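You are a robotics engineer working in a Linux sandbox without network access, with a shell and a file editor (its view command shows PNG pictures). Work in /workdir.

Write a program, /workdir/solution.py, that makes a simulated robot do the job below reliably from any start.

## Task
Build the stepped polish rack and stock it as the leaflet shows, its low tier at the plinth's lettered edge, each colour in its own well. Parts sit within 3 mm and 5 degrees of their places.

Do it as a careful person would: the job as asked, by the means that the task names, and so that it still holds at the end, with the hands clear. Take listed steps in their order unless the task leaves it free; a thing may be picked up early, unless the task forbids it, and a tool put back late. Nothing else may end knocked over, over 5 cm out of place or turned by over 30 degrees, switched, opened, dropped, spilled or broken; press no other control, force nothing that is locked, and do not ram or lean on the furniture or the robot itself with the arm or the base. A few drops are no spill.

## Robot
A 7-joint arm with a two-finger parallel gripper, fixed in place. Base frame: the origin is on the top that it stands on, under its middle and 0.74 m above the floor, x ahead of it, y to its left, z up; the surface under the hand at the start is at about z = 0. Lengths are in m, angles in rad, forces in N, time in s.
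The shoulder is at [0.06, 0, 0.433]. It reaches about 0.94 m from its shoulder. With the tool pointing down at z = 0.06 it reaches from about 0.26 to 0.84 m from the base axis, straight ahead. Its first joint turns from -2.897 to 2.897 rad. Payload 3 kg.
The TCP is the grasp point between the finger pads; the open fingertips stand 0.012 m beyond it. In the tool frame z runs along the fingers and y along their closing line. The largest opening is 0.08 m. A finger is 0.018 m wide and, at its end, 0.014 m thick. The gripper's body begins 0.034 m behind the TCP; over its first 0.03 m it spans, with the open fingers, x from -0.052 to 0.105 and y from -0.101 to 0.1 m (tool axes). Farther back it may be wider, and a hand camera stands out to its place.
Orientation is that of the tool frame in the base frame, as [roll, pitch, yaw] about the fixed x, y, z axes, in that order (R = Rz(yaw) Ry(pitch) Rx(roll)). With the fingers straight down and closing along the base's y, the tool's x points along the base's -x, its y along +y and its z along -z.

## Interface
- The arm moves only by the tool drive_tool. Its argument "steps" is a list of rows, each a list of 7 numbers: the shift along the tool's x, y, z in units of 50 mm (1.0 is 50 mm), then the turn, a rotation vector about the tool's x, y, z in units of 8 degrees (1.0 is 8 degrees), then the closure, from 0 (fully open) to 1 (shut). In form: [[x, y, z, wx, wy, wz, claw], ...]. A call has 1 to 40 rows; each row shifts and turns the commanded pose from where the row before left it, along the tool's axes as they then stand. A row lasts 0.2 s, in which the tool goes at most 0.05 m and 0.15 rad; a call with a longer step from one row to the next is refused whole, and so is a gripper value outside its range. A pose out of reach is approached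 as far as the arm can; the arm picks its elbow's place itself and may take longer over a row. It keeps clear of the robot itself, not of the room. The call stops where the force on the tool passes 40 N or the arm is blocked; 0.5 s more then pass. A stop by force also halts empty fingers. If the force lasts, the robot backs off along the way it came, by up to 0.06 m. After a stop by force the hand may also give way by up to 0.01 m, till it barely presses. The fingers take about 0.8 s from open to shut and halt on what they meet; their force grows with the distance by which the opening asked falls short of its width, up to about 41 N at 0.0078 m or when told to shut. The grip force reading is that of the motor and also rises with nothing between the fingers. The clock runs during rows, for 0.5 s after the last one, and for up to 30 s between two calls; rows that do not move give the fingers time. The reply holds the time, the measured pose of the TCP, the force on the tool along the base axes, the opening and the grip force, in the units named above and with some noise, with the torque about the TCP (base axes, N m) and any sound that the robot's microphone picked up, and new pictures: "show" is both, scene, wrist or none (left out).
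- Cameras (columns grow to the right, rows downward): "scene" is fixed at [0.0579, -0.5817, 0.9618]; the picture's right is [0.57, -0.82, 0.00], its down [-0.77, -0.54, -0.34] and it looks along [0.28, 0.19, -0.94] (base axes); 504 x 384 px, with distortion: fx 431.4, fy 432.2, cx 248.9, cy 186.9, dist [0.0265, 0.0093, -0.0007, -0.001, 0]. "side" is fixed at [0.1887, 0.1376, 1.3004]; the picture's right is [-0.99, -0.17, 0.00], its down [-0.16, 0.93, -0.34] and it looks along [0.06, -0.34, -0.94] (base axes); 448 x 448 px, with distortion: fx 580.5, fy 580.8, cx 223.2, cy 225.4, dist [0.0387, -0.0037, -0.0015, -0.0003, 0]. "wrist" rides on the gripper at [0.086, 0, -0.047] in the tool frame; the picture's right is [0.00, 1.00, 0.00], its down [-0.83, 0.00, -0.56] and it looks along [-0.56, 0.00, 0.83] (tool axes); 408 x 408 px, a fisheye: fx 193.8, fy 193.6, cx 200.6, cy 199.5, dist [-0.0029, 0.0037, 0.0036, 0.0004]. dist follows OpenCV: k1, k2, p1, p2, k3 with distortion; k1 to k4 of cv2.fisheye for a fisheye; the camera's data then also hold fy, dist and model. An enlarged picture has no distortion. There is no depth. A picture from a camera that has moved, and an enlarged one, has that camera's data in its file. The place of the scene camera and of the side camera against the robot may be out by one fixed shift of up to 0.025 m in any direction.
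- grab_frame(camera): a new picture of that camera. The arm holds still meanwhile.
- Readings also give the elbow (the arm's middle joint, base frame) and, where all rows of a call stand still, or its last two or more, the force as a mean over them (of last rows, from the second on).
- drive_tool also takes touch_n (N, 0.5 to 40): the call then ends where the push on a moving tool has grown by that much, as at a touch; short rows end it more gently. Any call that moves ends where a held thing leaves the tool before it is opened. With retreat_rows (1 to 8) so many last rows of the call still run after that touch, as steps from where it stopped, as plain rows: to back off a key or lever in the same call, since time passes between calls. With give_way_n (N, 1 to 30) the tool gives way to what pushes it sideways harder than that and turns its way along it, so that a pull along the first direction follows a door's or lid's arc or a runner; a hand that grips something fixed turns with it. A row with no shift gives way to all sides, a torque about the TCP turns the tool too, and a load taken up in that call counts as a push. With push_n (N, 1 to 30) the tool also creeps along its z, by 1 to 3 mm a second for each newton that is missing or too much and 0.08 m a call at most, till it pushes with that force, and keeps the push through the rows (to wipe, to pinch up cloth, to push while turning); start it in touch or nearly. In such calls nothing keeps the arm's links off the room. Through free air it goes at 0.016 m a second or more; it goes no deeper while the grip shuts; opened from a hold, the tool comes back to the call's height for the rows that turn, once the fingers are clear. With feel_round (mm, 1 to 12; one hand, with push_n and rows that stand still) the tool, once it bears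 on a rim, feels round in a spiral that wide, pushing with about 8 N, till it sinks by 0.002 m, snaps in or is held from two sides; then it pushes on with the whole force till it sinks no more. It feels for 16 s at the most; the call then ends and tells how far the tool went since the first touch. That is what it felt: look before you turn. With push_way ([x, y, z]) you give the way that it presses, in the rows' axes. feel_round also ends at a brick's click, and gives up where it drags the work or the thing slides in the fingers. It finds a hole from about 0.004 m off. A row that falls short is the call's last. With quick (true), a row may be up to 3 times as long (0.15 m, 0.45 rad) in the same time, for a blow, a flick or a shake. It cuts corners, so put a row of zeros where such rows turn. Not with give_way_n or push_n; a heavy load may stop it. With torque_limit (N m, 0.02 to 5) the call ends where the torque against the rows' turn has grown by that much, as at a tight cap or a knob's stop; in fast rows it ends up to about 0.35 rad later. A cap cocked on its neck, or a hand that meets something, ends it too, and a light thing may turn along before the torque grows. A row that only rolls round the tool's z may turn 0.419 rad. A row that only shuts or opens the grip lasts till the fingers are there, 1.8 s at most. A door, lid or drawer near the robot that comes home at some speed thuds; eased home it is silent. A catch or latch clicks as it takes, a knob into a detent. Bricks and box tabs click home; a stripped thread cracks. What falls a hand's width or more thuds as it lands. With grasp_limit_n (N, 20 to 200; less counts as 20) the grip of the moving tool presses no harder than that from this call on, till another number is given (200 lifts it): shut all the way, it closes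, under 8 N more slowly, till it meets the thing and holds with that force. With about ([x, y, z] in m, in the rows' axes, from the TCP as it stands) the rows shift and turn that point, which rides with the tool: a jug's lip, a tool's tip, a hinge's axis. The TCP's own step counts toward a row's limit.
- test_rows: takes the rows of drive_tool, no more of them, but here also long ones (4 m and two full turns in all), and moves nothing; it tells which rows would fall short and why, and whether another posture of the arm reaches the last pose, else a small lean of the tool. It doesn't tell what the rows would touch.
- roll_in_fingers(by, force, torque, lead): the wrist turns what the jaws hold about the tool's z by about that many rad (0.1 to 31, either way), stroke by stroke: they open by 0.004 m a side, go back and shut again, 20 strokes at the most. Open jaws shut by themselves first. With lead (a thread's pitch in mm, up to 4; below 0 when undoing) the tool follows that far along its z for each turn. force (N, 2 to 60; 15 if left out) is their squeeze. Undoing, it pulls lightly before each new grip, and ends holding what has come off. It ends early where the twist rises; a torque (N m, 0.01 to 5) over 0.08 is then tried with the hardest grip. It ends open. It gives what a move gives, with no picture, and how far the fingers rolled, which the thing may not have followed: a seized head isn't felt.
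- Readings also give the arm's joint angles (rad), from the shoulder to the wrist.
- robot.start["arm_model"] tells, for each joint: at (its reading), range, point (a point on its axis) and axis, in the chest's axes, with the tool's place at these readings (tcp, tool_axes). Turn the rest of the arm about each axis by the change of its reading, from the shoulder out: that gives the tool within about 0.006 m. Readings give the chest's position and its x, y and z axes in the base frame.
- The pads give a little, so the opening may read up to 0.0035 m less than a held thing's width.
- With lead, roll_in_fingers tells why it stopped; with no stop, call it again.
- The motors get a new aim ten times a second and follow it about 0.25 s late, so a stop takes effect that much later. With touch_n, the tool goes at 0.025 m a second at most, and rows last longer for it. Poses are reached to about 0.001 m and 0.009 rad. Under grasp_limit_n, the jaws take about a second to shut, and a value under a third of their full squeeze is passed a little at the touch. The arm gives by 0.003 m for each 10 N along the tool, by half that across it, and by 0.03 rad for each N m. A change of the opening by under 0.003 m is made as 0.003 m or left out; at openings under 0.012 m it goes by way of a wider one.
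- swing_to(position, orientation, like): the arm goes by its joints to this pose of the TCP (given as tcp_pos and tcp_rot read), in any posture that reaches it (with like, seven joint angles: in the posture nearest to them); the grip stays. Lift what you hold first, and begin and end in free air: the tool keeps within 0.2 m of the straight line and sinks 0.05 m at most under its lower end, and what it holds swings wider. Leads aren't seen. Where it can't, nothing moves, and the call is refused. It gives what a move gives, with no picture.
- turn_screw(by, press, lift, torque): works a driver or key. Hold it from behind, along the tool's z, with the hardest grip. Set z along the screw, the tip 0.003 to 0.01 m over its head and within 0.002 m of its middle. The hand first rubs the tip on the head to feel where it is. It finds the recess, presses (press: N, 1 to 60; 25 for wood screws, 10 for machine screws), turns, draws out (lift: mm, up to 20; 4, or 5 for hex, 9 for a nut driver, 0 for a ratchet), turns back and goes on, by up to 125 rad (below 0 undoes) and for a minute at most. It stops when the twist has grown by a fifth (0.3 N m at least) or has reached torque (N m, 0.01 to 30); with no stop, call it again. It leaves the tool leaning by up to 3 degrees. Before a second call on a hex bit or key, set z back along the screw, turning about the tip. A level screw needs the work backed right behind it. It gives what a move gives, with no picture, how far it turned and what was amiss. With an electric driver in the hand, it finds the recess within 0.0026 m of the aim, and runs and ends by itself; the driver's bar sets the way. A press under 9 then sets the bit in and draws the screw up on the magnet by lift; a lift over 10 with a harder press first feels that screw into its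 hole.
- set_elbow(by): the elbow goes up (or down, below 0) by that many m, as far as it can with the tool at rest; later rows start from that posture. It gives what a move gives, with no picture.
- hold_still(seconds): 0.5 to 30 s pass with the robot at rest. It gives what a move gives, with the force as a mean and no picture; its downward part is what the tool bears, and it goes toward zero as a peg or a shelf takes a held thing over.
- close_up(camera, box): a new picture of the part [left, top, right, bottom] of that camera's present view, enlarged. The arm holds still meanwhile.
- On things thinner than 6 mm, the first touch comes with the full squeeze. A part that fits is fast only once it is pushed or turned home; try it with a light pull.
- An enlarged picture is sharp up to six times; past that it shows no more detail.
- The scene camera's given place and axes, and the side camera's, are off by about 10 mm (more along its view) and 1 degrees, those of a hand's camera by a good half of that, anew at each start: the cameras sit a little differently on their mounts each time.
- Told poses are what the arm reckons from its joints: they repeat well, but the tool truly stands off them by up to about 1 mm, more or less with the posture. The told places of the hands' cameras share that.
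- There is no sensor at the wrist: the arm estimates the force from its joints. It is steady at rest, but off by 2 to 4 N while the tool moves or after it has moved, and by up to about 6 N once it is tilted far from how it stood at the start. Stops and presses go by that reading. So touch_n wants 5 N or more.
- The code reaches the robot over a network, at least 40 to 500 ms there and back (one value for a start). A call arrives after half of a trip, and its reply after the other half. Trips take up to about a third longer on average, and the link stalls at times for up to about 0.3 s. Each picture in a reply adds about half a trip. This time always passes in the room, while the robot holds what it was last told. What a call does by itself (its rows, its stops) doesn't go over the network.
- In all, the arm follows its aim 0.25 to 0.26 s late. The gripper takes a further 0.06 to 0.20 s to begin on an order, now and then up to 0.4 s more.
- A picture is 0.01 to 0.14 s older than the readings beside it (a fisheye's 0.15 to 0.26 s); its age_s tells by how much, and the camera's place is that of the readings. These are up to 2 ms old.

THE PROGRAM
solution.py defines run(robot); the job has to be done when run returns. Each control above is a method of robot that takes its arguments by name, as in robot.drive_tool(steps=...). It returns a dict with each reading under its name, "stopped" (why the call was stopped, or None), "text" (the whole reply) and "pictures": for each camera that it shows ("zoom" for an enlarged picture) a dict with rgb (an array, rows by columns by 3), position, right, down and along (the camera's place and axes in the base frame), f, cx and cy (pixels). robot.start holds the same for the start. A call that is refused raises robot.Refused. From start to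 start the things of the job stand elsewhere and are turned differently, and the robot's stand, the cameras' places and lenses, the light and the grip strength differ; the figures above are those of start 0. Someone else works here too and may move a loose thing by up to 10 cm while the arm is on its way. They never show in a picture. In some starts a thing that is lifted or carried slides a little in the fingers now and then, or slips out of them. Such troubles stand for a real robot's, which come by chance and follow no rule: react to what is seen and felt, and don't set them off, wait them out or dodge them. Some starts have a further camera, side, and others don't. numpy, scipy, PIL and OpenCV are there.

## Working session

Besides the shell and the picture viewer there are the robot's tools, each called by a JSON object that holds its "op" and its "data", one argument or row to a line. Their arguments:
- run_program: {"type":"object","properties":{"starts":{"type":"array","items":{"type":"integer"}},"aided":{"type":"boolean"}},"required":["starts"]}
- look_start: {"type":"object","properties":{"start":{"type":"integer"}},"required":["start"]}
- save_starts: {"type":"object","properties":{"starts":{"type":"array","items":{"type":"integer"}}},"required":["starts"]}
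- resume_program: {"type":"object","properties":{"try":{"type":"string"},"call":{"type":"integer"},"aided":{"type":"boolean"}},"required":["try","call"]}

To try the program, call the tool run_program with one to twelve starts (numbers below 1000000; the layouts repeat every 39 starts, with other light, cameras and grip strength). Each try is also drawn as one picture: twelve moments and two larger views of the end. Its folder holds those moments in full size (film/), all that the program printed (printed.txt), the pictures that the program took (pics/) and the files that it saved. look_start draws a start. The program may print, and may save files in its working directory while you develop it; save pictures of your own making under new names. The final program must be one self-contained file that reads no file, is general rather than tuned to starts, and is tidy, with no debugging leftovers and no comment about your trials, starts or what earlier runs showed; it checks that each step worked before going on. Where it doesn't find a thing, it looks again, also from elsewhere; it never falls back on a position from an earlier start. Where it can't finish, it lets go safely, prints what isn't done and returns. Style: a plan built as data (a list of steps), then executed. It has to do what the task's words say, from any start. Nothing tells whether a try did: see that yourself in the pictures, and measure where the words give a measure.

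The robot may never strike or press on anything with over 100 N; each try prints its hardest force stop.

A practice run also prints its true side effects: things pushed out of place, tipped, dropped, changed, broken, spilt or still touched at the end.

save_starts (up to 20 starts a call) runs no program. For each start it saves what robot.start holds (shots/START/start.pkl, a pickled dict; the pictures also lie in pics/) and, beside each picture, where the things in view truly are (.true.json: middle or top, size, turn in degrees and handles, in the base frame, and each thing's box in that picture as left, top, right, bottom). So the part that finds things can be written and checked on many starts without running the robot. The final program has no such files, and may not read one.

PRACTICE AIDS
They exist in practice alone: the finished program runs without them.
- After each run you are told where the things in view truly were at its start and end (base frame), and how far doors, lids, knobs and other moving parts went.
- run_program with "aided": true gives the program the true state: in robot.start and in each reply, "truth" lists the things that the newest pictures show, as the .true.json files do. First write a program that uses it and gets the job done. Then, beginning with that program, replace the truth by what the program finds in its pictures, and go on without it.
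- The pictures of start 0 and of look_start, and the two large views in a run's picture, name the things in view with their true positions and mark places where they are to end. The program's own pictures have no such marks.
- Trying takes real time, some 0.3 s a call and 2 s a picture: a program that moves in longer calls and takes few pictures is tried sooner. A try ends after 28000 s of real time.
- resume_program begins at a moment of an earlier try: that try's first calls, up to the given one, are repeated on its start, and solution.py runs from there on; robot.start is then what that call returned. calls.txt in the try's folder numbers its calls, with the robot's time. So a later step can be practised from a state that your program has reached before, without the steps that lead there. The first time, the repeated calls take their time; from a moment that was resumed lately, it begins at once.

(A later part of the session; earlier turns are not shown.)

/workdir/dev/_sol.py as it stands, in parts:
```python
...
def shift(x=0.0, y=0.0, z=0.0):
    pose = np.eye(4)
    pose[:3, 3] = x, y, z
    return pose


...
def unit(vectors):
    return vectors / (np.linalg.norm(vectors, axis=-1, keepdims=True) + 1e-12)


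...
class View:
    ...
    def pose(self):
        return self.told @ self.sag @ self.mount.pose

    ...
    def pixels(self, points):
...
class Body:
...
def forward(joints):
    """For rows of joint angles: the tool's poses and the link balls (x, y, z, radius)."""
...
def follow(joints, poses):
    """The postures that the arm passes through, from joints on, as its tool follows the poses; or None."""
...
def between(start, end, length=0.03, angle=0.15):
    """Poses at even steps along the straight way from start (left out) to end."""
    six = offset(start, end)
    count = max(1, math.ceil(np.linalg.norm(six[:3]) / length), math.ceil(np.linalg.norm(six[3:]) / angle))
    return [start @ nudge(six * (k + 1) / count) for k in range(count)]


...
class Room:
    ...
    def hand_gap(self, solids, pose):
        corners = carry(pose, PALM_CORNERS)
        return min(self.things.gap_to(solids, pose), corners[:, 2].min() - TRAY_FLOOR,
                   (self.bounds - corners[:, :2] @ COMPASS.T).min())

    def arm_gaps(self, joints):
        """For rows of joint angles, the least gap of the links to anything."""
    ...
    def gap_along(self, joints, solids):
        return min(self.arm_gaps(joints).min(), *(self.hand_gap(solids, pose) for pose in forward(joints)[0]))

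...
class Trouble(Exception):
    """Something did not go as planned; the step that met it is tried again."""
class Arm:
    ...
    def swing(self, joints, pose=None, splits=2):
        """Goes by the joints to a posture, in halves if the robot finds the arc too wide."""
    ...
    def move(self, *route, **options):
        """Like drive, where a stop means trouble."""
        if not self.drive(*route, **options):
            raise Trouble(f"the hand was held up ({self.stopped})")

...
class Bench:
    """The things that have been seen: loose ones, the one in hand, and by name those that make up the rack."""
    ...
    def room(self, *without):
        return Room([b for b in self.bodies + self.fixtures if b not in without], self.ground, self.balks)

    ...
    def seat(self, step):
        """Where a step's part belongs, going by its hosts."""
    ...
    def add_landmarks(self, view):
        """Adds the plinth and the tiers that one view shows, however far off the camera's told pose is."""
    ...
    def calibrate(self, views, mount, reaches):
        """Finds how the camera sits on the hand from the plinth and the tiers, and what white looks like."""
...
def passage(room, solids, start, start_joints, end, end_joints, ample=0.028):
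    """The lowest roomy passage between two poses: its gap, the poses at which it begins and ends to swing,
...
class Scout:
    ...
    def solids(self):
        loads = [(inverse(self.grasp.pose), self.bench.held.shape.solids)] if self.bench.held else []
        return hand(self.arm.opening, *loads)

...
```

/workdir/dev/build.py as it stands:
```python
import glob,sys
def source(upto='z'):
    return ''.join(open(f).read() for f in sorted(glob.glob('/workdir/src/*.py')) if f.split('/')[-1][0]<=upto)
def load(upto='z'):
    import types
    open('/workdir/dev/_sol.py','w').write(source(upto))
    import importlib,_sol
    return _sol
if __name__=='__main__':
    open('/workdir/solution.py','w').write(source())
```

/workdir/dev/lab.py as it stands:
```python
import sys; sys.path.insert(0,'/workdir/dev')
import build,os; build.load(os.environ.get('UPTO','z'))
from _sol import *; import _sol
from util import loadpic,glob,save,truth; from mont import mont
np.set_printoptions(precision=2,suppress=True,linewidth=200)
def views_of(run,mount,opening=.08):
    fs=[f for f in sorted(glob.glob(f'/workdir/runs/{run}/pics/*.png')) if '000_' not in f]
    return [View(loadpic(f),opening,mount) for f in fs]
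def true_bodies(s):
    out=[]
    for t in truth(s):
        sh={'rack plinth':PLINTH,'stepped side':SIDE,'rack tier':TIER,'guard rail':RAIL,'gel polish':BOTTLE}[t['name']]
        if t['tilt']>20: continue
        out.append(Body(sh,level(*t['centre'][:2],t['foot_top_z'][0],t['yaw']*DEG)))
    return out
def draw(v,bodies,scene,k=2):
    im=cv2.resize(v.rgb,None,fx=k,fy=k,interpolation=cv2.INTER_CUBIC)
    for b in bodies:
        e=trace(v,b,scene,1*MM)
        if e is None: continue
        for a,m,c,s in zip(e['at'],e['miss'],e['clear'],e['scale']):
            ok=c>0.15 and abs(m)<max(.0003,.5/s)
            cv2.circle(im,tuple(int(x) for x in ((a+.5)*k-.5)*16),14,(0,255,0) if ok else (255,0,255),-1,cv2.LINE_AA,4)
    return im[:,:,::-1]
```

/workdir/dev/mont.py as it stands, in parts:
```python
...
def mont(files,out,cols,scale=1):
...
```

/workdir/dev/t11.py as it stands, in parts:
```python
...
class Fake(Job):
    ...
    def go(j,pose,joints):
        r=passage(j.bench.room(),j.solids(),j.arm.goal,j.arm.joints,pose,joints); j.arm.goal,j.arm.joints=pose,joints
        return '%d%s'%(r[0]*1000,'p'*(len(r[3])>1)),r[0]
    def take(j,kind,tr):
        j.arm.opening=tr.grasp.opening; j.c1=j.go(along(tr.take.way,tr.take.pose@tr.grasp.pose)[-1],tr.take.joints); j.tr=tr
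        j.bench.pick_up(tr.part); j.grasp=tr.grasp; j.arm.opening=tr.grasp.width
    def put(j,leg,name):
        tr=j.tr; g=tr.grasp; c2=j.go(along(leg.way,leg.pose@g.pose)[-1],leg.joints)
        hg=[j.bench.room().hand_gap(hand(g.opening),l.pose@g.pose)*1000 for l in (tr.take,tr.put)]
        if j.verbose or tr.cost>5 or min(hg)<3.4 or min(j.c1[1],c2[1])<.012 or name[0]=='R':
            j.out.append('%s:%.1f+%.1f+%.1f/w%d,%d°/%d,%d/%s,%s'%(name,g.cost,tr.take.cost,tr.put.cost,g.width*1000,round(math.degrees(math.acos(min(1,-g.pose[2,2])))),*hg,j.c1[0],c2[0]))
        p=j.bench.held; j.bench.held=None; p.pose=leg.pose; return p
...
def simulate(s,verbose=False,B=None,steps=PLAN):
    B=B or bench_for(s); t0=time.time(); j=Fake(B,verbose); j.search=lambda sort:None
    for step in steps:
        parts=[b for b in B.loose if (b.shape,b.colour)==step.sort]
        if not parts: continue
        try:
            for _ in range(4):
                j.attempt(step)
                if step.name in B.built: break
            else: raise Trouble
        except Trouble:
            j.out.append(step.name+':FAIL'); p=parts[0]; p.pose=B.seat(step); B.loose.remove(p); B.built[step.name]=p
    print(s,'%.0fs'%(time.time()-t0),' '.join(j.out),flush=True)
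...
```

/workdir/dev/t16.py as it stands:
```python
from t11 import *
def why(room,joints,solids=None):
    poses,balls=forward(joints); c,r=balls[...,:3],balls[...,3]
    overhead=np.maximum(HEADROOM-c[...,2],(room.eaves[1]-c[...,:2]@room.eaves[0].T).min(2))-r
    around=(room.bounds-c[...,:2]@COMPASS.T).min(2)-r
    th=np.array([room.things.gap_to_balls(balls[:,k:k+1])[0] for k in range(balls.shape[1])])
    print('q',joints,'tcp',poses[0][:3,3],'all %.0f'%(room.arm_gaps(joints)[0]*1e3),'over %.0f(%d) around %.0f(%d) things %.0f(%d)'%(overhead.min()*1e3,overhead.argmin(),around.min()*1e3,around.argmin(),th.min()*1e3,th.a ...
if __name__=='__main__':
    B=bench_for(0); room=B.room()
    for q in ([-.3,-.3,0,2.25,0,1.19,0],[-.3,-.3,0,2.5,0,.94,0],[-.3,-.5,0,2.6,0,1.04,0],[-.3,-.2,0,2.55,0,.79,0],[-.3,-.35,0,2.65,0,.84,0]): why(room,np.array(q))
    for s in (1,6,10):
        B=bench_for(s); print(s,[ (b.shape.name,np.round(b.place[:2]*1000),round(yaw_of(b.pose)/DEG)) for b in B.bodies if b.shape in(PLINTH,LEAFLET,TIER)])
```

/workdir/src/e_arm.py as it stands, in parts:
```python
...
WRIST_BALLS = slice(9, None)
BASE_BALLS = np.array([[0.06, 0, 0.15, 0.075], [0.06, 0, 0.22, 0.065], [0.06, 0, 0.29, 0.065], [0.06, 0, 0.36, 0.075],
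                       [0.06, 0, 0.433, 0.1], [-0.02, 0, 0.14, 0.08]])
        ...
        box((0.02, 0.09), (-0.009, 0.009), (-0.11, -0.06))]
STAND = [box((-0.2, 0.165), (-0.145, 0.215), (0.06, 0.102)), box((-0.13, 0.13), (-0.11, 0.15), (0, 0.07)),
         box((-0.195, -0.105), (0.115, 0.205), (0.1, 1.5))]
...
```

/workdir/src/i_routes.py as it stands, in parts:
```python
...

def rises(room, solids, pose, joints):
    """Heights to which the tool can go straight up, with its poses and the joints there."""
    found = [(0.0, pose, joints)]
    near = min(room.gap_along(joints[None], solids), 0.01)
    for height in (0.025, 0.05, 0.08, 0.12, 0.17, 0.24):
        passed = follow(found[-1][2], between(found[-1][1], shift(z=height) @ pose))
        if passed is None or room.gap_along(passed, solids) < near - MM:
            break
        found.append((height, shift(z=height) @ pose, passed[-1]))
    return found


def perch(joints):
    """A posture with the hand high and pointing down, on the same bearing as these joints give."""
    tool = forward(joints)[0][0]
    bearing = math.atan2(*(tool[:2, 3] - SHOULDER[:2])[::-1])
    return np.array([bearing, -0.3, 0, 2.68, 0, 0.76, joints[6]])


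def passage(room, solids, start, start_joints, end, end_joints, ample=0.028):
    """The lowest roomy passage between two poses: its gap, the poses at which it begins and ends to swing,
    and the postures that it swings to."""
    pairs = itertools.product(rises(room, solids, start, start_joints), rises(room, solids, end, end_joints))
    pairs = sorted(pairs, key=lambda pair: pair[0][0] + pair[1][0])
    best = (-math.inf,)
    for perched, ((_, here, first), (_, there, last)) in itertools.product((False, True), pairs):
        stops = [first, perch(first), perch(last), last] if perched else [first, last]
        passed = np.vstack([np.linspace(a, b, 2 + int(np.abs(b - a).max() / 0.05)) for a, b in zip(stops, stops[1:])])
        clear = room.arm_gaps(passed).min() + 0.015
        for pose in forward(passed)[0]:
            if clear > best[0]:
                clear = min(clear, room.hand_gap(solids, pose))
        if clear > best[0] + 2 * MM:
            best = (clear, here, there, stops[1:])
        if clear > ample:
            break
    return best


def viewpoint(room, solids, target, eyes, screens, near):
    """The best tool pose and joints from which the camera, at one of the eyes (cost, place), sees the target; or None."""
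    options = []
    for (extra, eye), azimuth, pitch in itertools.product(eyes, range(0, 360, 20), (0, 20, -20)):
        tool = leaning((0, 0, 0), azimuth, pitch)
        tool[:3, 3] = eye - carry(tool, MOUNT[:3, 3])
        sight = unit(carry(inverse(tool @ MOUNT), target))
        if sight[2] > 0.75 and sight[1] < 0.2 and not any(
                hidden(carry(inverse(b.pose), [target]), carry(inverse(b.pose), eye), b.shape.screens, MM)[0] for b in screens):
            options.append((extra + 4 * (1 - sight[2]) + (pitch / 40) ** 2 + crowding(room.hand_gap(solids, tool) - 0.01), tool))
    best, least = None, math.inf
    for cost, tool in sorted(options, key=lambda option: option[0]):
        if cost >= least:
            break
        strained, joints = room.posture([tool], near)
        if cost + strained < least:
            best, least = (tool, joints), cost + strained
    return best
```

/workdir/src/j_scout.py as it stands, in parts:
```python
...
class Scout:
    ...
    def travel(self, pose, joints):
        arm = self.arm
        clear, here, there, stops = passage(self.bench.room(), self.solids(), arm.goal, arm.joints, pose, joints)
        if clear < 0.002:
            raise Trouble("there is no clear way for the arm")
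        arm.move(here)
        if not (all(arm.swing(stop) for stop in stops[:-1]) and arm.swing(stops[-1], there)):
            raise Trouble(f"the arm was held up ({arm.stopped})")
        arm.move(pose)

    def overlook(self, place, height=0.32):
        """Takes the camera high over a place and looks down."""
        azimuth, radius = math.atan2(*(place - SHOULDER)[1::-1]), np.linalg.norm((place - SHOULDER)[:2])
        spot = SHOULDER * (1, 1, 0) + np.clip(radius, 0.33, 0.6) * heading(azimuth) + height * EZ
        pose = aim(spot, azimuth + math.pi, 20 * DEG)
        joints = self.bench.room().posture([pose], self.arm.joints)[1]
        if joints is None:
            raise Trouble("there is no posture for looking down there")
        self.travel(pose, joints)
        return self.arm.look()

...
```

View /workdir/view/a.png

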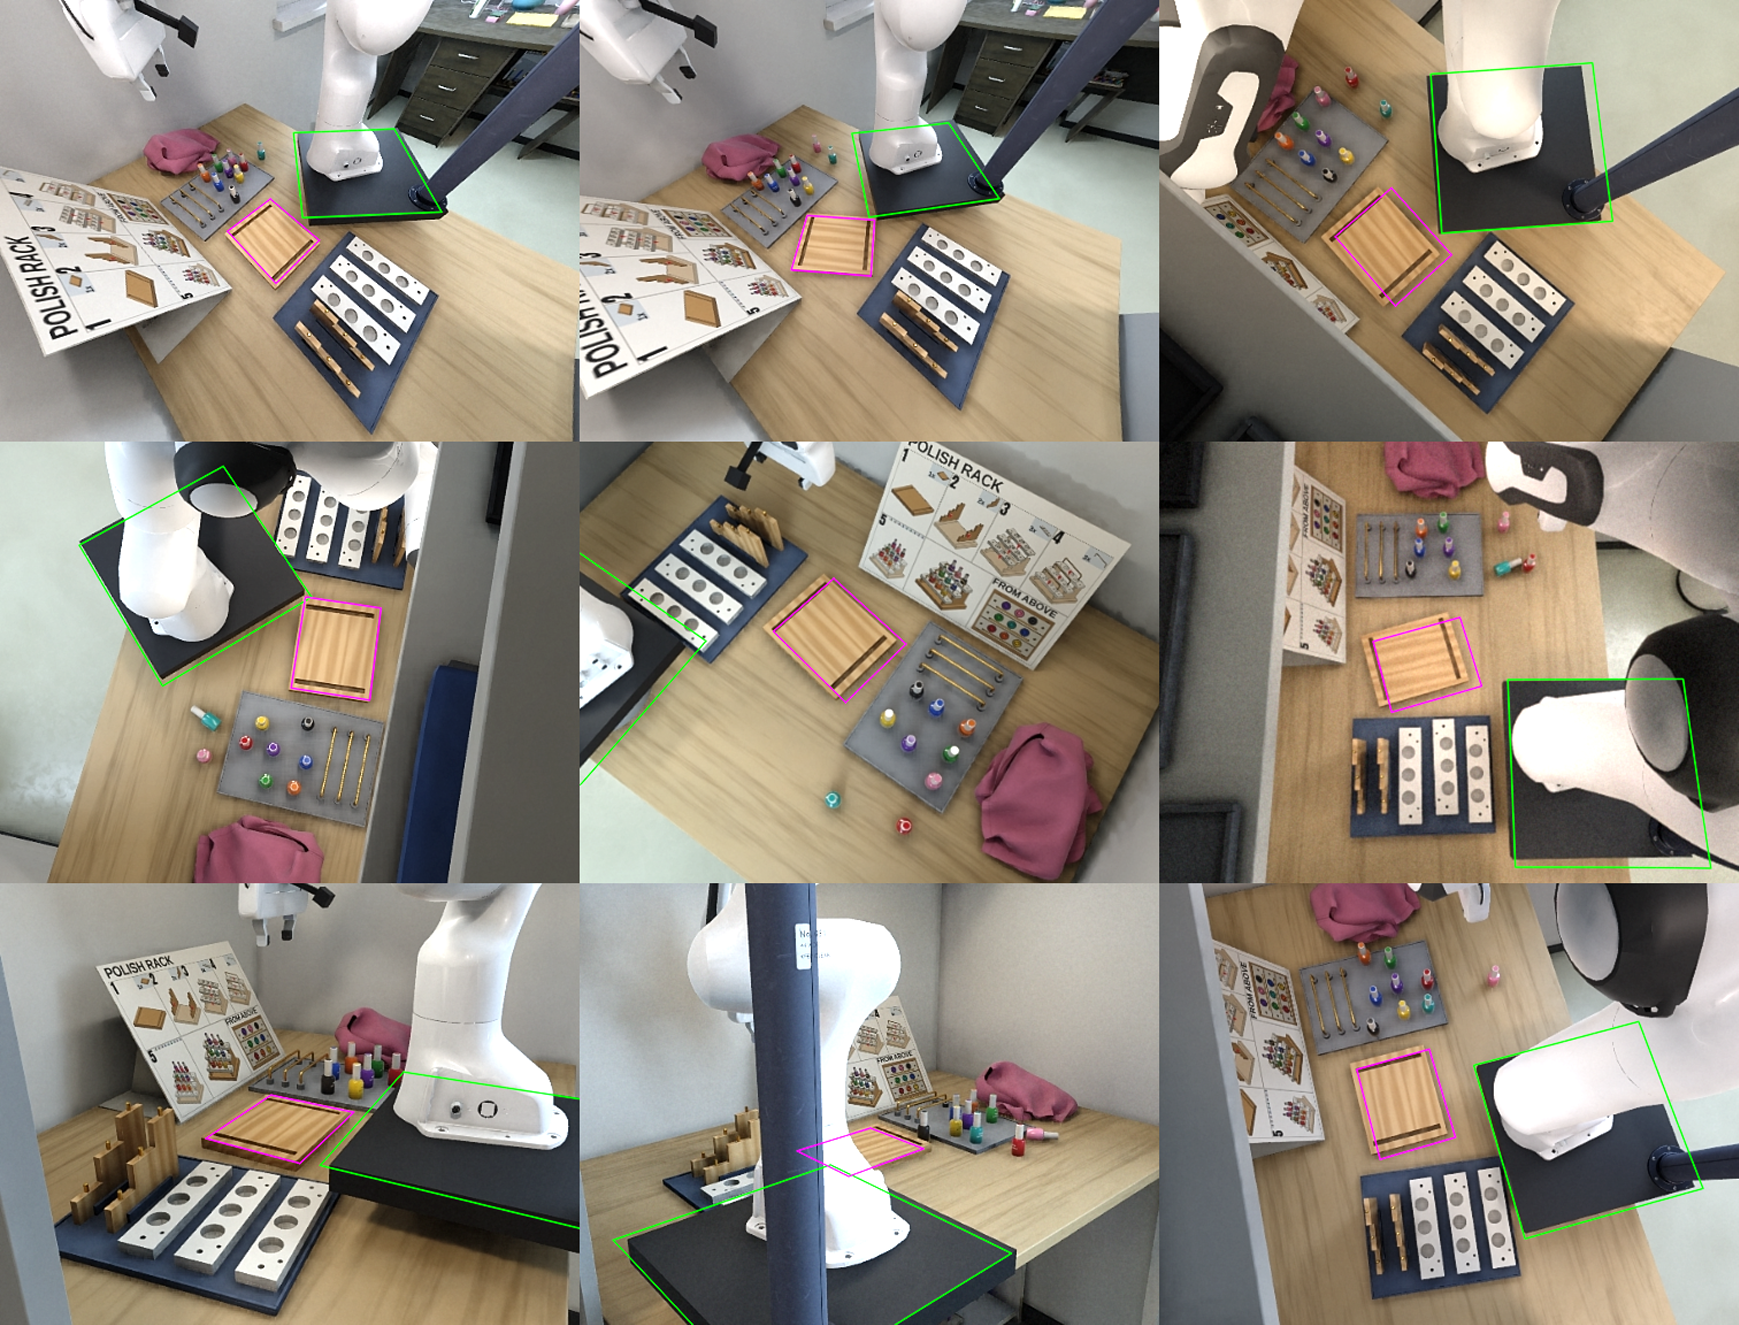

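```bash
cd /workdir/dev; rm -f ../view/a.png; cat t10.py; cat > t18.py <<'E'
from lab import *
import pickle
ims=[]; out={}
for s in (10,30):
    mount=Body(None,np.eye(4)); V=[v for v in views_of(f'008_start{s}',mount) if v.bend is not None]
    B=Bench(); 
    for v in V: B.add_landmarks(v)
    B.calibrate(V,mount,(12,12,8,6,4,3,2,1.5,1))
    print(s,len(V),[np.round(v.pose[:3,3],2) for v in V])
    for v in V[:4]:
        xs=np.arange(.30,-.05,-.001); ys=np.arange(.33,-.2,-.001)
        P=np.stack(np.meshgrid(xs,ys,[.1],indexing='ij'),-1)[:,:,0]; px=v.pixels(P).astype(np.float32)
        im=cv2.remap(v.rgb,px,None,cv2.INTER_CUBIC)[:,:,::-1]; im=(255*(im/255.)**.6).astype(np.uint8)
        for x,y in((.15,.2),(.15,-.12),(.1,.2),(.15,.1),(.15,0)): cv2.drawMarker(im,(int(round((.33-y)*1000)),int(round((.3-x)*1000))),(0,255,0),cv2.MARKER_CROSS,8)
        ims.append(im)
mont(ims,'/workdir/view/a.png',3,1.1)
E
python3 t18.py
```

```text
from lab import *
import time,pickle
cal=pickle.load(open('/workdir/dev/cal.pkl','rb'))
for s in map(int,sys.argv[1:]):
    M=Body(None,np.eye(4)); V=[v for v in views_of(f'008_start{s}',M) if v.bend is not None]; T=true_bodies(s)
    B=Bench(); print('--',s,offset(np.eye(4),cal[s])*1000)
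    for k in range(len(V)):
        t=time.time()
        B.loose=[b for b in B.loose if b.shape in (PLINTH,TIER)]
        B.add_landmarks(V[k]); B.calibrate(V[:k+1],M,(12,12,8,6,4,3,2,1.5,1))
        B.discover(V[:k+1],np.mean([b.place for b in B.bodies],0),.6)
        err=[min(np.linalg.norm(b.place-q.place) for q in T if q.shape is b.shape)*1000 for b in B.bodies if b.shape is not LEAFLET]
        print(k,'%.1fs'%(time.time()-t),offset(cal[s],M.pose)*1000,'missing',[c or sh.name for sh,c in B.missing()],'err',np.round(err).astype(int))
10 4 [array([0.33, 0.01, 0.42]), array([0.05, 0.35, 0.4 ]), array([0.23, 0.21, 0.4 ]), array([0.35, 0.  , 0.38])]
30 4 [array([0.33, 0.01, 0.41]), array([0.04, 0.34, 0.39]), array([0.24, 0.2 , 0.39]), array([0.35, 0.01, 0.37])]
```

View /workdir/view/a.png

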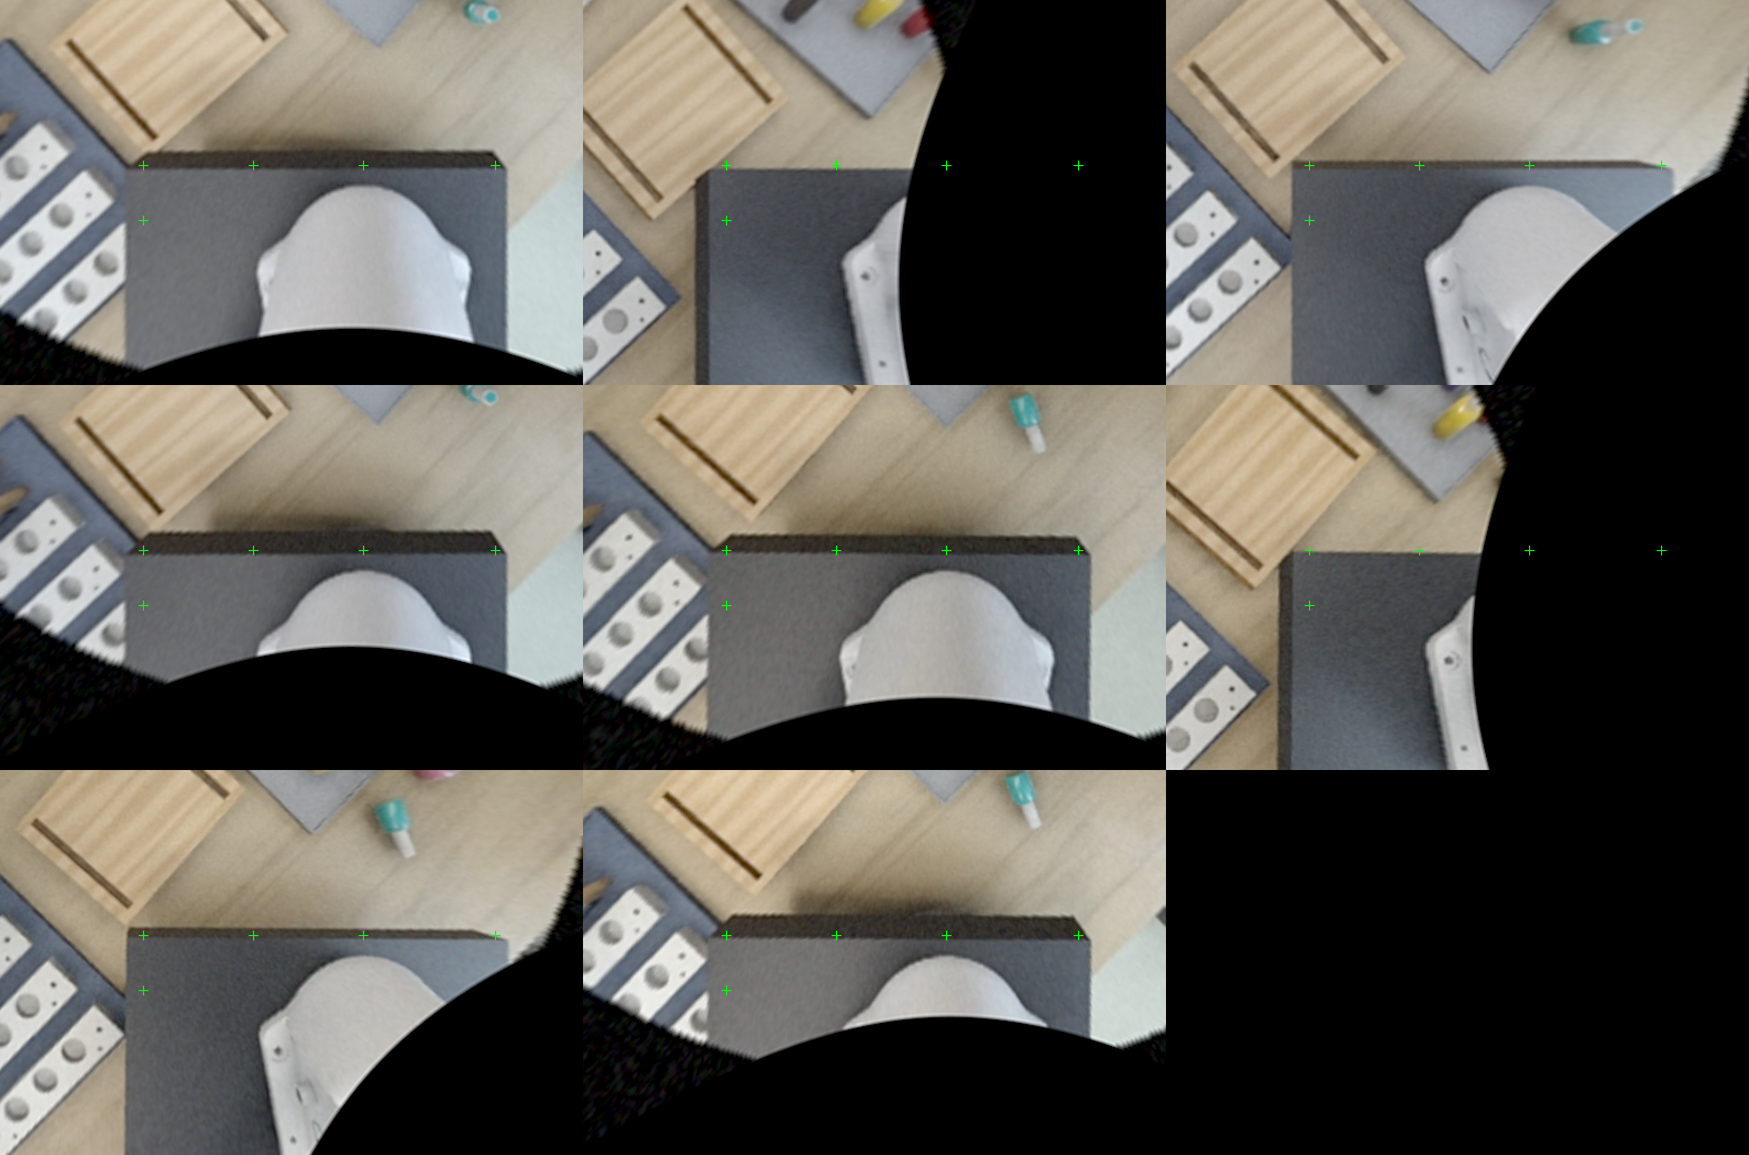

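```bash
cd /workdir; python3 - <<'E'
p='src/e_arm.py'; s=open(p).read()
s=s.replace("box((-0.2, 0.165), (-0.145, 0.215), (0.06, 0.102)), box((-0.13, 0.13), (-0.11, 0.15), (0, 0.07))","box((-0.2, 0.148), (-0.132, 0.217), (0.068, 0.101)), box((-0.13, 0.1), (-0.11, 0.15), (0, 0.07))")
s=s.replace("BASE_BALLS = np.array([[0.06, 0, 0.15, 0.075], [0.06, 0, 0.22, 0.065],","BASE_BALLS = np.array([[0.055, 0, 0.11, 0.078], [0.057, 0, 0.16, 0.07], [0.06, 0, 0.22, 0.062],")
open(p,'w').write(s)
E
cd dev; (python3 t11.py 0 1 6 8 10 13 > /tmp/a.txt & python3 t11.py 24 27 28 35 21 30 > /tmp/b.txt; wait); cat /tmp/a.txt /tmp/b.txt
```

```text
0 12s mid:0.0+2.6+0.3/w47,0°/3,17/30,31p R:4.1+4.5+0.8/w67,8°/1,30/28,26
1 22s low:0.0+2.1+1.3/w47,0°/2,10/30,25p red:0.0+0.2+1.3/w15,0°/27,9/28,2 ora:0.0+0.4+1.3/w15,0°/13,6/9,33
6 30s lef:0.2+2.1+0.2/w10,10°/3,12/44,29 top:0.6+2.3+1.7/w47,12°/2,22/47,28 rl:1.3+0.8+6.4/w4,5°/6,1/29,-7 rm:0.0+1.0+1.2/w4,5°/5,11/13p,-9p red:0.0+1.2+1.5/w15,0°/14,9/28,-3p
8 22s R:4.4+3.1+0.5/w67,20°/7,10/29p,33 rm:0.0+1.2+1.1/w4,5°/5,11/30,-3p red:0.0+0.2+1.2/w15,0°/17,9/28,-13 ora:0.0+0.3+1.3/w15,0°/22,6/12,1 yel:0.2+0.4+1.1/w15,15°/16,5/8,30
10 21s low:4.1+0.3+3.0/w67,8°/33,10/38,17 rl:0.0+1.0+3.8/w4,5°/4,1/28,-7p
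13 13s mid:0.6+2.5+0.3/w47,12°/2,10/27,30 R:4.1+4.4+0.6/w67,8°/2,26/27p,15 top:0.6+2.6+0.3/w47,12°/2,22/28,33p
24 25s lef:0.2+2.2+0.3/w10,10°/3,12/44,29 low:0.6+1.1+1.2/w47,12°/4,12/33,5 top:0.6+2.3+0.9/w47,12°/2,22/32,30 rl:0.0+1.0+4.7/w4,5°/5,1/28,26 rm:0.0+0.6+1.3/w4,5°/7,11/26,-10p yel:0.0+0.3+2.2/w15,0°/21,4/32,-12 gre:0.2+0.4+1.1/w15,15°/16,11/7,32
27 28s low:0.0+2.1+1.3/w47,0°/3,17/29,23p R:4.7+1.0+0.9/w67,25°/16,5/30,28 rl:0.1+1.2+3.2/w4,10°/4,3/26,19p red:0.0+0.2+2.2/w15,0°/28,9/31,4p yel:0.0+0.4+1.1/w15,0°/22,6/27,1
28 17s mid:0.6+0.4+0.5/w47,12°/15,22/0,19 top:0.0+1.9+0.3/w47,0°/3,21/28,30 rl:0.0+1.0+3.7/w4,5°/4,1/30,-5p
35 22s low:0.0+1.6+1.4/w47,0°/3,17/32,10 rl:0.1+1.3+2.8/w4,10°/4,5/29,6 ora:0.0+0.3+1.4/w15,0°/13,6/36,-11 yel:0.0+0.3+1.3/w15,0°/19,6/0,33
21 17s rig:0.0+1.3+3.6/w10,0°/50,1/34,23 low:0.0+1.5+0.4/w47,0°/4,17/3,31 top:1.1+2.5+1.3/w47,12°/2,21/37,30
30 16s top:1.1+2.1+2.8/w47,12°/3,22/34,36
```

```bash
cd /workdir; python3 - <<'E'
p='src/i_routes.py'; s=open(p).read()
a=s.index('def rises('); b=s.index('def perch(')
s=s[:a]+'''def rises(room, solids, pose, joints):
    """Ever longer routes by which the tool can climb from a pose, keeping off the robot; each with its last joints."""
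    outward = unit((pose[:3, 3] - SHOULDER) * (1, 1, 0))
    drifts = [0 * EZ, 0.6 * outward, 1.5 * outward, -0.6 * outward, np.cross(EZ, outward), np.cross(outward, EZ)]
    found = [([pose], joints)]
    near = min(room.gap_along(joints[None], solids), 0.01)
    for height in (0.025, 0.025, 0.03, 0.04, 0.05, 0.06):
        route, joints = found[-1]
        options = []
        for drift in drifts:
            higher = shift(*height * (EZ + drift)) @ route[-1]
            passed = follow(joints, between(route[-1], higher, 0.02))
            if passed is not None and room.gap_along(passed, solids) > near - MM:
                reach = np.linalg.norm((higher[:3, 3] - SHOULDER)[:2])
                merit = min(room.gap_along(passed[-1:], solids), 0.02) + 0.3 * min(reach, 0.3) - 0.002 * np.linalg.norm(drift)
                options.append((merit, route + [higher], passed[-1]))
        if not options:
            break
        found.append(max(options, key=lambda option: option[0])[1:])
    return found


'''+s[b:]
s=s.replace('''    """The lowest roomy passage between two poses: its gap, the poses at which it begins and ends to swing,
    and the postures that it swings to."""''','''    """The lowest roomy passage between two poses: its gap, the climb from the start, the postures to swing to,
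    and the descent to the end."""''')
s=s.replace("key=lambda pair: pair[0][0] + pair[1][0])","key=lambda pair: len(pair[0][0]) ** 2 + len(pair[1][0]) ** 2)")
s=s.replace("((_, here, first), (_, there, last))","((climb, first), (descent, last))")
s=s.replace("best = (clear, here, there, stops[1:])","best = (clear, climb, stops[1:], descent[::-1])")
open(p,'w').write(s)
p='src/j_scout.py'; s=open(p).read()
s=s.replace("clear, here, there, stops = passage","clear, climb, stops, descent = passage").replace("arm.move(here)","arm.move(*climb)").replace("arm.swing(stops[-1], there)","arm.swing(stops[-1], descent[0])").replace("        arm.move(pose)\n","        arm.move(*descent)\n")
open(p,'w').write(s)
E
cd dev; sed -i "s/len(r\[3\])>1/len(r[2])>1/" t11.py; (python3 t11.py 0 1 6 8 10 13 > /tmp/a.txt & python3 t11.py 24 27 28 35 21 30 > /tmp/b.txt; wait); cat /tmp/a.txt /tmp/b.txt
```

```text
0 19s mid:0.0+2.6+0.3/w47,0°/3,17/30,31 R:4.1+4.5+0.8/w67,8°/1,30/29,31
1 29s low:0.0+2.1+1.3/w47,0°/2,10/30,29
6 37s lef:0.2+2.1+0.2/w10,10°/3,12/44,28 low:0.4+1.3+2.4/w47,0°/4,4/31,7 top:0.6+2.3+1.7/w47,12°/2,22/29,28 rl:1.3+0.8+6.4/w4,5°/6,1/28,-8 rm:0.0+1.0+1.2/w4,5°/5,11/8p,-9p
8 29s R:4.4+3.1+0.5/w67,20°/7,10/31,35
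10 29s low:4.1+0.3+3.0/w67,8°/33,10/38,29 rl:0.0+1.0+3.8/w4,5°/4,1/28,-8p rm:0.0+1.1+1.0/w4,5°/4,11/24,-4p
13 20s mid:0.6+2.5+0.3/w47,12°/2,10/30,28 R:4.1+4.4+0.6/w67,8°/2,26/27p,15 top:0.6+2.6+0.3/w47,12°/2,22/28,29
24 31s lef:0.2+2.2+0.3/w10,10°/3,12/44,28 low:0.6+1.1+1.2/w47,12°/4,12/33,6 top:0.6+2.3+0.9/w47,12°/2,22/28,30 rl:0.0+1.0+4.7/w4,5°/5,1/37,28 rm:0.0+0.6+1.3/w4,5°/7,11/6,-10p
27 30s low:0.0+2.1+1.3/w47,0°/3,17/35,41 R:4.7+1.0+0.9/w67,25°/16,5/36,38 rl:0.1+1.2+3.2/w4,10°/4,3/27,43 red:0.0+0.2+2.2/w15,0°/28,9/31,-7 ora:0.1+0.4+2.1/w15,10°/32,5/-7,29
28 25s top:0.0+1.9+0.3/w47,0°/3,21/30,30 rl:0.0+1.0+3.7/w4,5°/4,1/30,44
35 32s rl:0.1+1.3+2.8/w4,10°/4,5/33,0
21 22s rig:0.0+1.3+3.6/w10,0°/50,1/34,29 top:1.1+2.5+1.3/w47,12°/2,21/37,30
30 20s top:1.1+2.1+2.8/w47,12°/3,22/37,29
```

```bash
cd /workdir/dev; cat > t19.py <<'E'
from t16 import *
import t11
def go(j,pose,joints):
    room=j.bench.room(); so=j.solids()
    r=passage(room,so,j.arm.goal,j.arm.joints,pose,joints)
    if r[0]<.004:
        print('clear %.0f'%(r[0]*1e3),'rises',len(rises(room,so,j.arm.goal,j.arm.joints)),len(rises(room,so,pose,joints)))
        why(room,j.arm.joints,so); why(room,joints,so)
        R=rises(room,so,pose,joints); why(room,R[-1][1],so)
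    j.arm.goal,j.arm.joints=pose,joints
    return '%d'%(r[0]*1000),r[0]
Fake.go=go
for s in map(int,sys.argv[1:]): simulate(s)
E
(python3 t19.py 6 27 > /tmp/a.txt & python3 t19.py 35 10 > /tmp/b.txt; wait); cat /tmp/a.txt /tmp/b.txt
```

```text
clear -9 rises 7 2
q [-0.84  0.45  0.09  2.68 -0.47 -0.06 -1.9 ] tcp [ 0.38 -0.23  0.1 ] all 77 over 77(8) around 131(1) things 98(16) hand 21
q [-0.66  0.33  0.51  2.94 -2.43  0.23  0.75] tcp [0.24 0.05 0.11] all 7 over 56(8) around 136(1) things 95(16) hand 22
q [-0.6   0.19  0.46  2.95 -2.27  0.1   0.62] tcp [0.26 0.05 0.14] all 24 over 68(8) around 138(1) things 113(16) hand 26
clear -9 rises 7 1
q [-0.71  0.49  0.03  2.46 -0.27  0.27  1.12] tcp [ 0.42 -0.27  0.1 ] all 49 over 49(7) around 135(1) things 122(16) hand 36
q [-0.51  0.16  0.15  2.9  -2.17 -0.    0.3 ] tcp [ 0.29 -0.    0.15] all 35 over 75(8) around 141(1) things 115(15) hand 22
q [-0.51  0.16  0.15  2.9  -2.17 -0.    0.3 ] tcp [ 0.29 -0.    0.15] all 35 over 75(8) around 141(1) things 115(15) hand 22
6 34s lef:0.2+2.1+0.2/w10,10°/3,12/44,28 low:0.4+1.3+2.4/w47,0°/4,4/31,7 top:0.6+2.3+1.7/w47,12°/2,22/29,28 rl:1.3+0.8+6.4/w4,5°/6,1/28,-8 rm:0.0+1.0+1.2/w4,5°/5,11/8,-9
clear -8 rises 7 1
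q [-1.62  0.35  0.01  2.75 -0.06  0.04  1.34] tcp [ 0.05 -0.37  0.11] all 87 over 220(0) around 125(1) things 87(1) hand 47
q [-0.78  0.26  0.12  2.89 -1.95  0.03  1.25] tcp [ 0.27 -0.06  0.13] all 24 over 98(8) around 141(1) things 68(16) hand 4
q [-0.78  0.26  0.12  2.89 -1.95  0.03  1.25] tcp [ 0.27 -0.06  0.13] all 24 over 98(8) around 141(1) things 68(16) hand 4
clear -8 rises 1 7
q [-0.78  0.26  0.12  2.89 -1.95  0.03  1.25] tcp [ 0.27 -0.06  0.13] all 24 over 98(8) around 141(1) things 68(16) hand 5
q [-0.78  0.39 -0.39  2.84  0.35 -0.08  1.14] tcp [ 0.12 -0.34  0.12] all 116 over 122(5) around 141(1) things 129(1) hand 35
q [ 1.11  0.73 -2.35  2.85  0.44  0.85  0.96] tcp [ 0.12 -0.34  0.35] all 77 over 105(10) around 125(0) things 77(0) hand 50
27 29s low:0.0+2.1+1.3/w47,0°/3,17/35,41 R:4.7+1.0+0.9/w67,25°/16,5/36,38 rl:0.1+1.2+3.2/w4,10°/4,3/27,43 red:0.0+0.2+2.2/w15,0°/28,9/31,-7 ora:0.1+0.4+2.1/w15,10°/32,5/-7,29
clear 1 rises 7 3
q [-0.6   0.5  -0.06  2.4  -0.21  0.39  1.12] tcp [ 0.41 -0.28  0.1 ] all 34 over 34(7) around 138(1) things 125(15) hand 30
q [-1.35  0.43  0.76  2.93 -2.5   0.32  0.31] tcp [ 0.27 -0.02  0.11] all 25 over 110(8) around 125(1) things 99(1) hand 22
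q [-1.21  0.16  0.73  2.88 -2.13  0.04  0.1 ] tcp [ 0.32 -0.02  0.16] all 35 over 98(8) around 125(1) things 106(1) hand 32
35 31s rl:0.1+1.3+2.8/w4,10°/4,5/33,0
clear -8 rises 7 2
q [ 0.31  0.43 -0.12  2.61 -0.03  0.17 -2.2 ] tcp [0.46 0.07 0.1 ] all 50 over 50(7) around 143(1) things 91(0) hand 32
q [ 0.3   0.33  0.29  2.82 -2.4   0.12 -2.48] tcp [0.2  0.18 0.11] all 46 over 54(8) around 143(1) things 91(0) hand 9
q [ 0.45  0.22  0.13  2.85 -2.18  0.02 -2.69] tcp [0.21 0.19 0.14] all 48 over 57(8) around 149(1) things 85(0) hand 24
clear -4 rises 7 1
q [ 0.26  0.46 -0.04  2.52 -0.14  0.23 -2.07] tcp [0.48 0.09 0.1 ] all 41 over 41(7) around 141(1) things 93(0) hand 35
q [ 0.54  0.18  0.    2.87 -1.72 -0.02 -3.19] tcp [0.24 0.21 0.15] all 23 over 66(8) around 153(1) things 83(0) hand 22
q [ 0.54  0.18  0.    2.87 -1.72 -0.02 -3.19] tcp [0.24 0.21 0.15] all 23 over 66(8) around 153(1) things 83(0) hand 22
10 27s low:4.1+0.3+3.0/w67,8°/33,10/38,29 rl:0.0+1.0+3.8/w4,5°/4,1/28,-8 rm:0.0+1.1+1.0/w4,5°/4,11/24,-4
```

```bash
cd /workdir; python3 - <<'E'
p='src/i_routes.py'; s=open(p).read()
a=s.index('def rises('); b=s.index('def viewpoint(')
s=s[:a]+'''def rises(room, solids, pose, joints):
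    """The pose and ever higher ones to which the tool can go straight up; each with the joints there."""
    found = [(pose, joints)]
    near = min(room.gap_along(joints[None], solids), 0.01)
    for height in (0.025, 0.05, 0.08, 0.12, 0.17, 0.23):
        passed = follow(found[-1][1], between(found[-1][0], shift(z=height) @ pose, 0.02))
        if passed is None or room.gap_along(passed, solids) < near - MM:
            break
        found.append((shift(z=height) @ pose, passed[-1]))
    return found


def swept(first, last):
    return np.linspace(first, last, 2 + int(np.abs(last - first).max() / 0.04))


def passable(room, solids, passed, margins):
    """Whether the hand keeps these margins in the postures passed, and the arm half as much."""
    return ((room.arm_gaps(passed) > margins / 2).all()
            and all(room.hand_gap(solids, pose) > margin for pose, margin in zip(forward(passed)[0], margins)))


def detour(room, solids, first, last, ample):
    """Postures that lead from first to last round all obstacles, found by growing a random tree from each; or None."""
    ends = np.array([first, last])
    spare = np.array([min(room.hand_gap(solids, forward(end)[0][0]), 2 * room.arm_gaps(end)[0]) - MM for end in ends])

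    def free(one, other):
        passed = swept(one, other)
        margins = (spare + 0.02 * np.abs(passed[:, None] - ends).max(2)).min(1)
        return passable(room, solids, passed, np.minimum(margins, ample))

    def nearest(tree, joints):
        return min(tree, key=lambda path: np.abs(path[-1] - joints) @ (2, 2, 1, 2, 1, 1, 0.5))

    random, trees = np.random.default_rng(0), [[[first]], [[last]]]
    for count in range(600):
        wish = first + (last - first) * random.uniform(0, 1, 7) + random.normal(0, 0.3, 7) - (0, 0.3, 0, 0.15, 0, 0, 0)
        path = nearest(trees[count % 2], wish)
        step = path[-1] + (wish - path[-1]) * min(1, random.uniform(0.1, 0.7) / np.abs(wish - path[-1]).max())
        step = np.clip(step, JOINT_RANGE[:, 0] + 0.05, JOINT_RANGE[:, 1] - 0.05)
        if free(path[-1], step):
            trees[count % 2].append(path + [step])
            other = nearest(trees[1 - count % 2], step)
            if free(step, other[-1]):
                stops = (path + [step] + other[::-1])[::-1 if count % 2 else 1]
                kept = [0]
                while kept[-1] < len(stops) - 1:
                    kept.append(next(k for k in range(len(stops) - 1, kept[-1], -1) if free(stops[kept[-1]], stops[k])))
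                return [stops[k] for k in kept[1:]]
    return None


def passage(room, solids, start, start_joints, end, end_joints):
    """The lowest roomy passage between two poses: the pose to climb to, the postures to swing to, and the pose
    at the last of these."""
    climbs, descents = rises(room, solids, start, start_joints), rises(room, solids, end, end_joints)
    pairs = sorted(itertools.product(range(len(climbs)), range(len(descents))), key=lambda pair: pair[0] ** 2 + pair[1] ** 2)
    for ample in (0.026, 0.014, 0.005):
        for (here, first), (there, last) in ((climbs[i], descents[j]) for i, j in pairs):
            passed = swept(first, last)
            if passable(room, solids, passed, np.full(len(passed), ample)):
                return here, [last], there
        (here, first), (there, last) = climbs[:3][-1], descents[:3][-1]
        stops = detour(room, solids, first, last, ample)
        if stops:
            return here, stops, there
    raise Trouble("there is no clear way for the arm")


'''+s[b:]
open(p,'w').write(s)
p='src/j_scout.py'; s=open(p).read()
a=s.index('        clear, climb, stops'); b=s.index('    def overlook')
s=s[:a]+'''        here, stops, there = passage(self.bench.room(), self.solids(), arm.goal, arm.joints, pose, joints)
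        arm.move(here)
        if not (all(arm.swing(stop) for stop in stops[:-1]) and arm.swing(stops[-1], there)):
            raise Trouble(f"the arm was held up ({arm.stopped})")
        arm.move(pose)

'''+s[b:]
open(p,'w').write(s)
p='dev/t11.py'; s=open(p).read()
a=s.index('        r=passage('); b=s.index('    def take(')
s=s[:a]+'''        room,so=j.bench.room(),j.solids(); r=passage(room,so,j.arm.goal,j.arm.joints,pose,joints)
        first=follow(j.arm.joints,between(j.arm.goal,r[0]))[-1]; st=[first]+r[1]; c=room.gap_along(np.vstack([swept(a,b) for a,b in zip(st,st[1:])]),so)
        j.arm.goal,j.arm.joints=pose,joints
        return '%d%s'%(c*1000,'p'*(len(r[1])-1)),c
'''+s[b:]
s=s.replace("min(hg)<3.4 or min(j.c1[1],c2[1])<.012","min(hg)<2 or min(j.c1[1],c2[1])<.010").replace("p=parts[0]; p.pose=B.seat(step); B.loose.remove(p);","p=B.held or parts[0]; B.held=None; p.pose=B.seat(step); B.loose=[b for b in B.loose if b is not p];")
open(p,'w').write(s)
E
cd dev; (python3 t11.py 0 1 6 8 10 13 > /tmp/a.txt & python3 t11.py 24 27 28 35 21 30 > /tmp/b.txt; wait); cat /tmp/a.txt /tmp/b.txt
```

```text
0 13s R:4.1+4.5+0.8/w67,8°/1,30/17,14Traceback (most recent call last):
  File "/workdir/dev/t11.py", line 49, in <module>
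    for s in map(int,sys.argv[1:]): simulate(s,verbose=len(sys.argv)<3)
                                    ~~~~~~~~^^^^^^^^^^^^^^^^^^^^^^^^^^^
  File "/workdir/dev/t11.py", line 42, in simulate
    j.attempt(step)
    ~~~~~~~~~^^^^^^
  File "/workdir/dev/_sol.py", line 1665, in attempt
    self.take(kind, direct)
    ~~~~~~~~~^^^^^^^^^^^^^^
  File "/workdir/dev/t11.py", line 25, in take
    j.arm.opening=tr.grasp.opening; j.c1=j.go(along(tr.take.way,tr.take.pose@tr.grasp.pose)[-1],tr.take.joints); j.tr=tr
                                         ~~~~^^^^^^^^^^^^^^^^^^^^^^^^^^^^^^^^^^^^^^^^^^^^^^^^^^^^^^^^^^^^^^^^^^
  File "/workdir/dev/t11.py", line 21, in go
    first=follow(j.arm.joints,between(j.arm.goal,r[0]))[-1]; st=[first]+r[1]; c=room.gap_along(np.vstack([swept(a,b) for a,b in zip(st,st[1:])]),so)
          ~~~~~~~~~~~~~~~~~~~~~~~~~~~~~~~~~~~~~~~~~~~~~^^^^
TypeError: 'NoneType' object is not subscriptable
Traceback (most recent call last):
  File "/workdir/dev/t11.py", line 49, in <module>
    for s in map(int,sys.argv[1:]): simulate(s,verbose=len(sys.argv)<3)
                                    ~~~~~~~~^^^^^^^^^^^^^^^^^^^^^^^^^^^
  File "/workdir/dev/t11.py", line 42, in simulate
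    j.attempt(step)
    ~~~~~~~~~^^^^^^
  File "/workdir/dev/_sol.py", line 1665, in attempt
    self.take(kind, direct)
    ~~~~~~~~~^^^^^^^^^^^^^^
  File "/workdir/dev/t11.py", line 25, in take
    j.arm.opening=tr.grasp.opening; j.c1=j.go(along(tr.take.way,tr.take.pose@tr.grasp.pose)[-1],tr.take.joints); j.tr=tr
                                         ~~~~^^^^^^^^^^^^^^^^^^^^^^^^^^^^^^^^^^^^^^^^^^^^^^^^^^^^^^^^^^^^^^^^^^
  File "/workdir/dev/t11.py", line 21, in go
    first=follow(j.arm.joints,between(j.arm.goal,r[0]))[-1]; st=[first]+r[1]; c=room.gap_along(np.vstack([swept(a,b) for a,b in zip(st,st[1:])]),so)
          ~~~~~~~~~~~~~~~~~~~~~~~~~~~~~~~~~~~~~~~~~~~~~^^^^
TypeError: 'NoneType' object is not subscriptable
```

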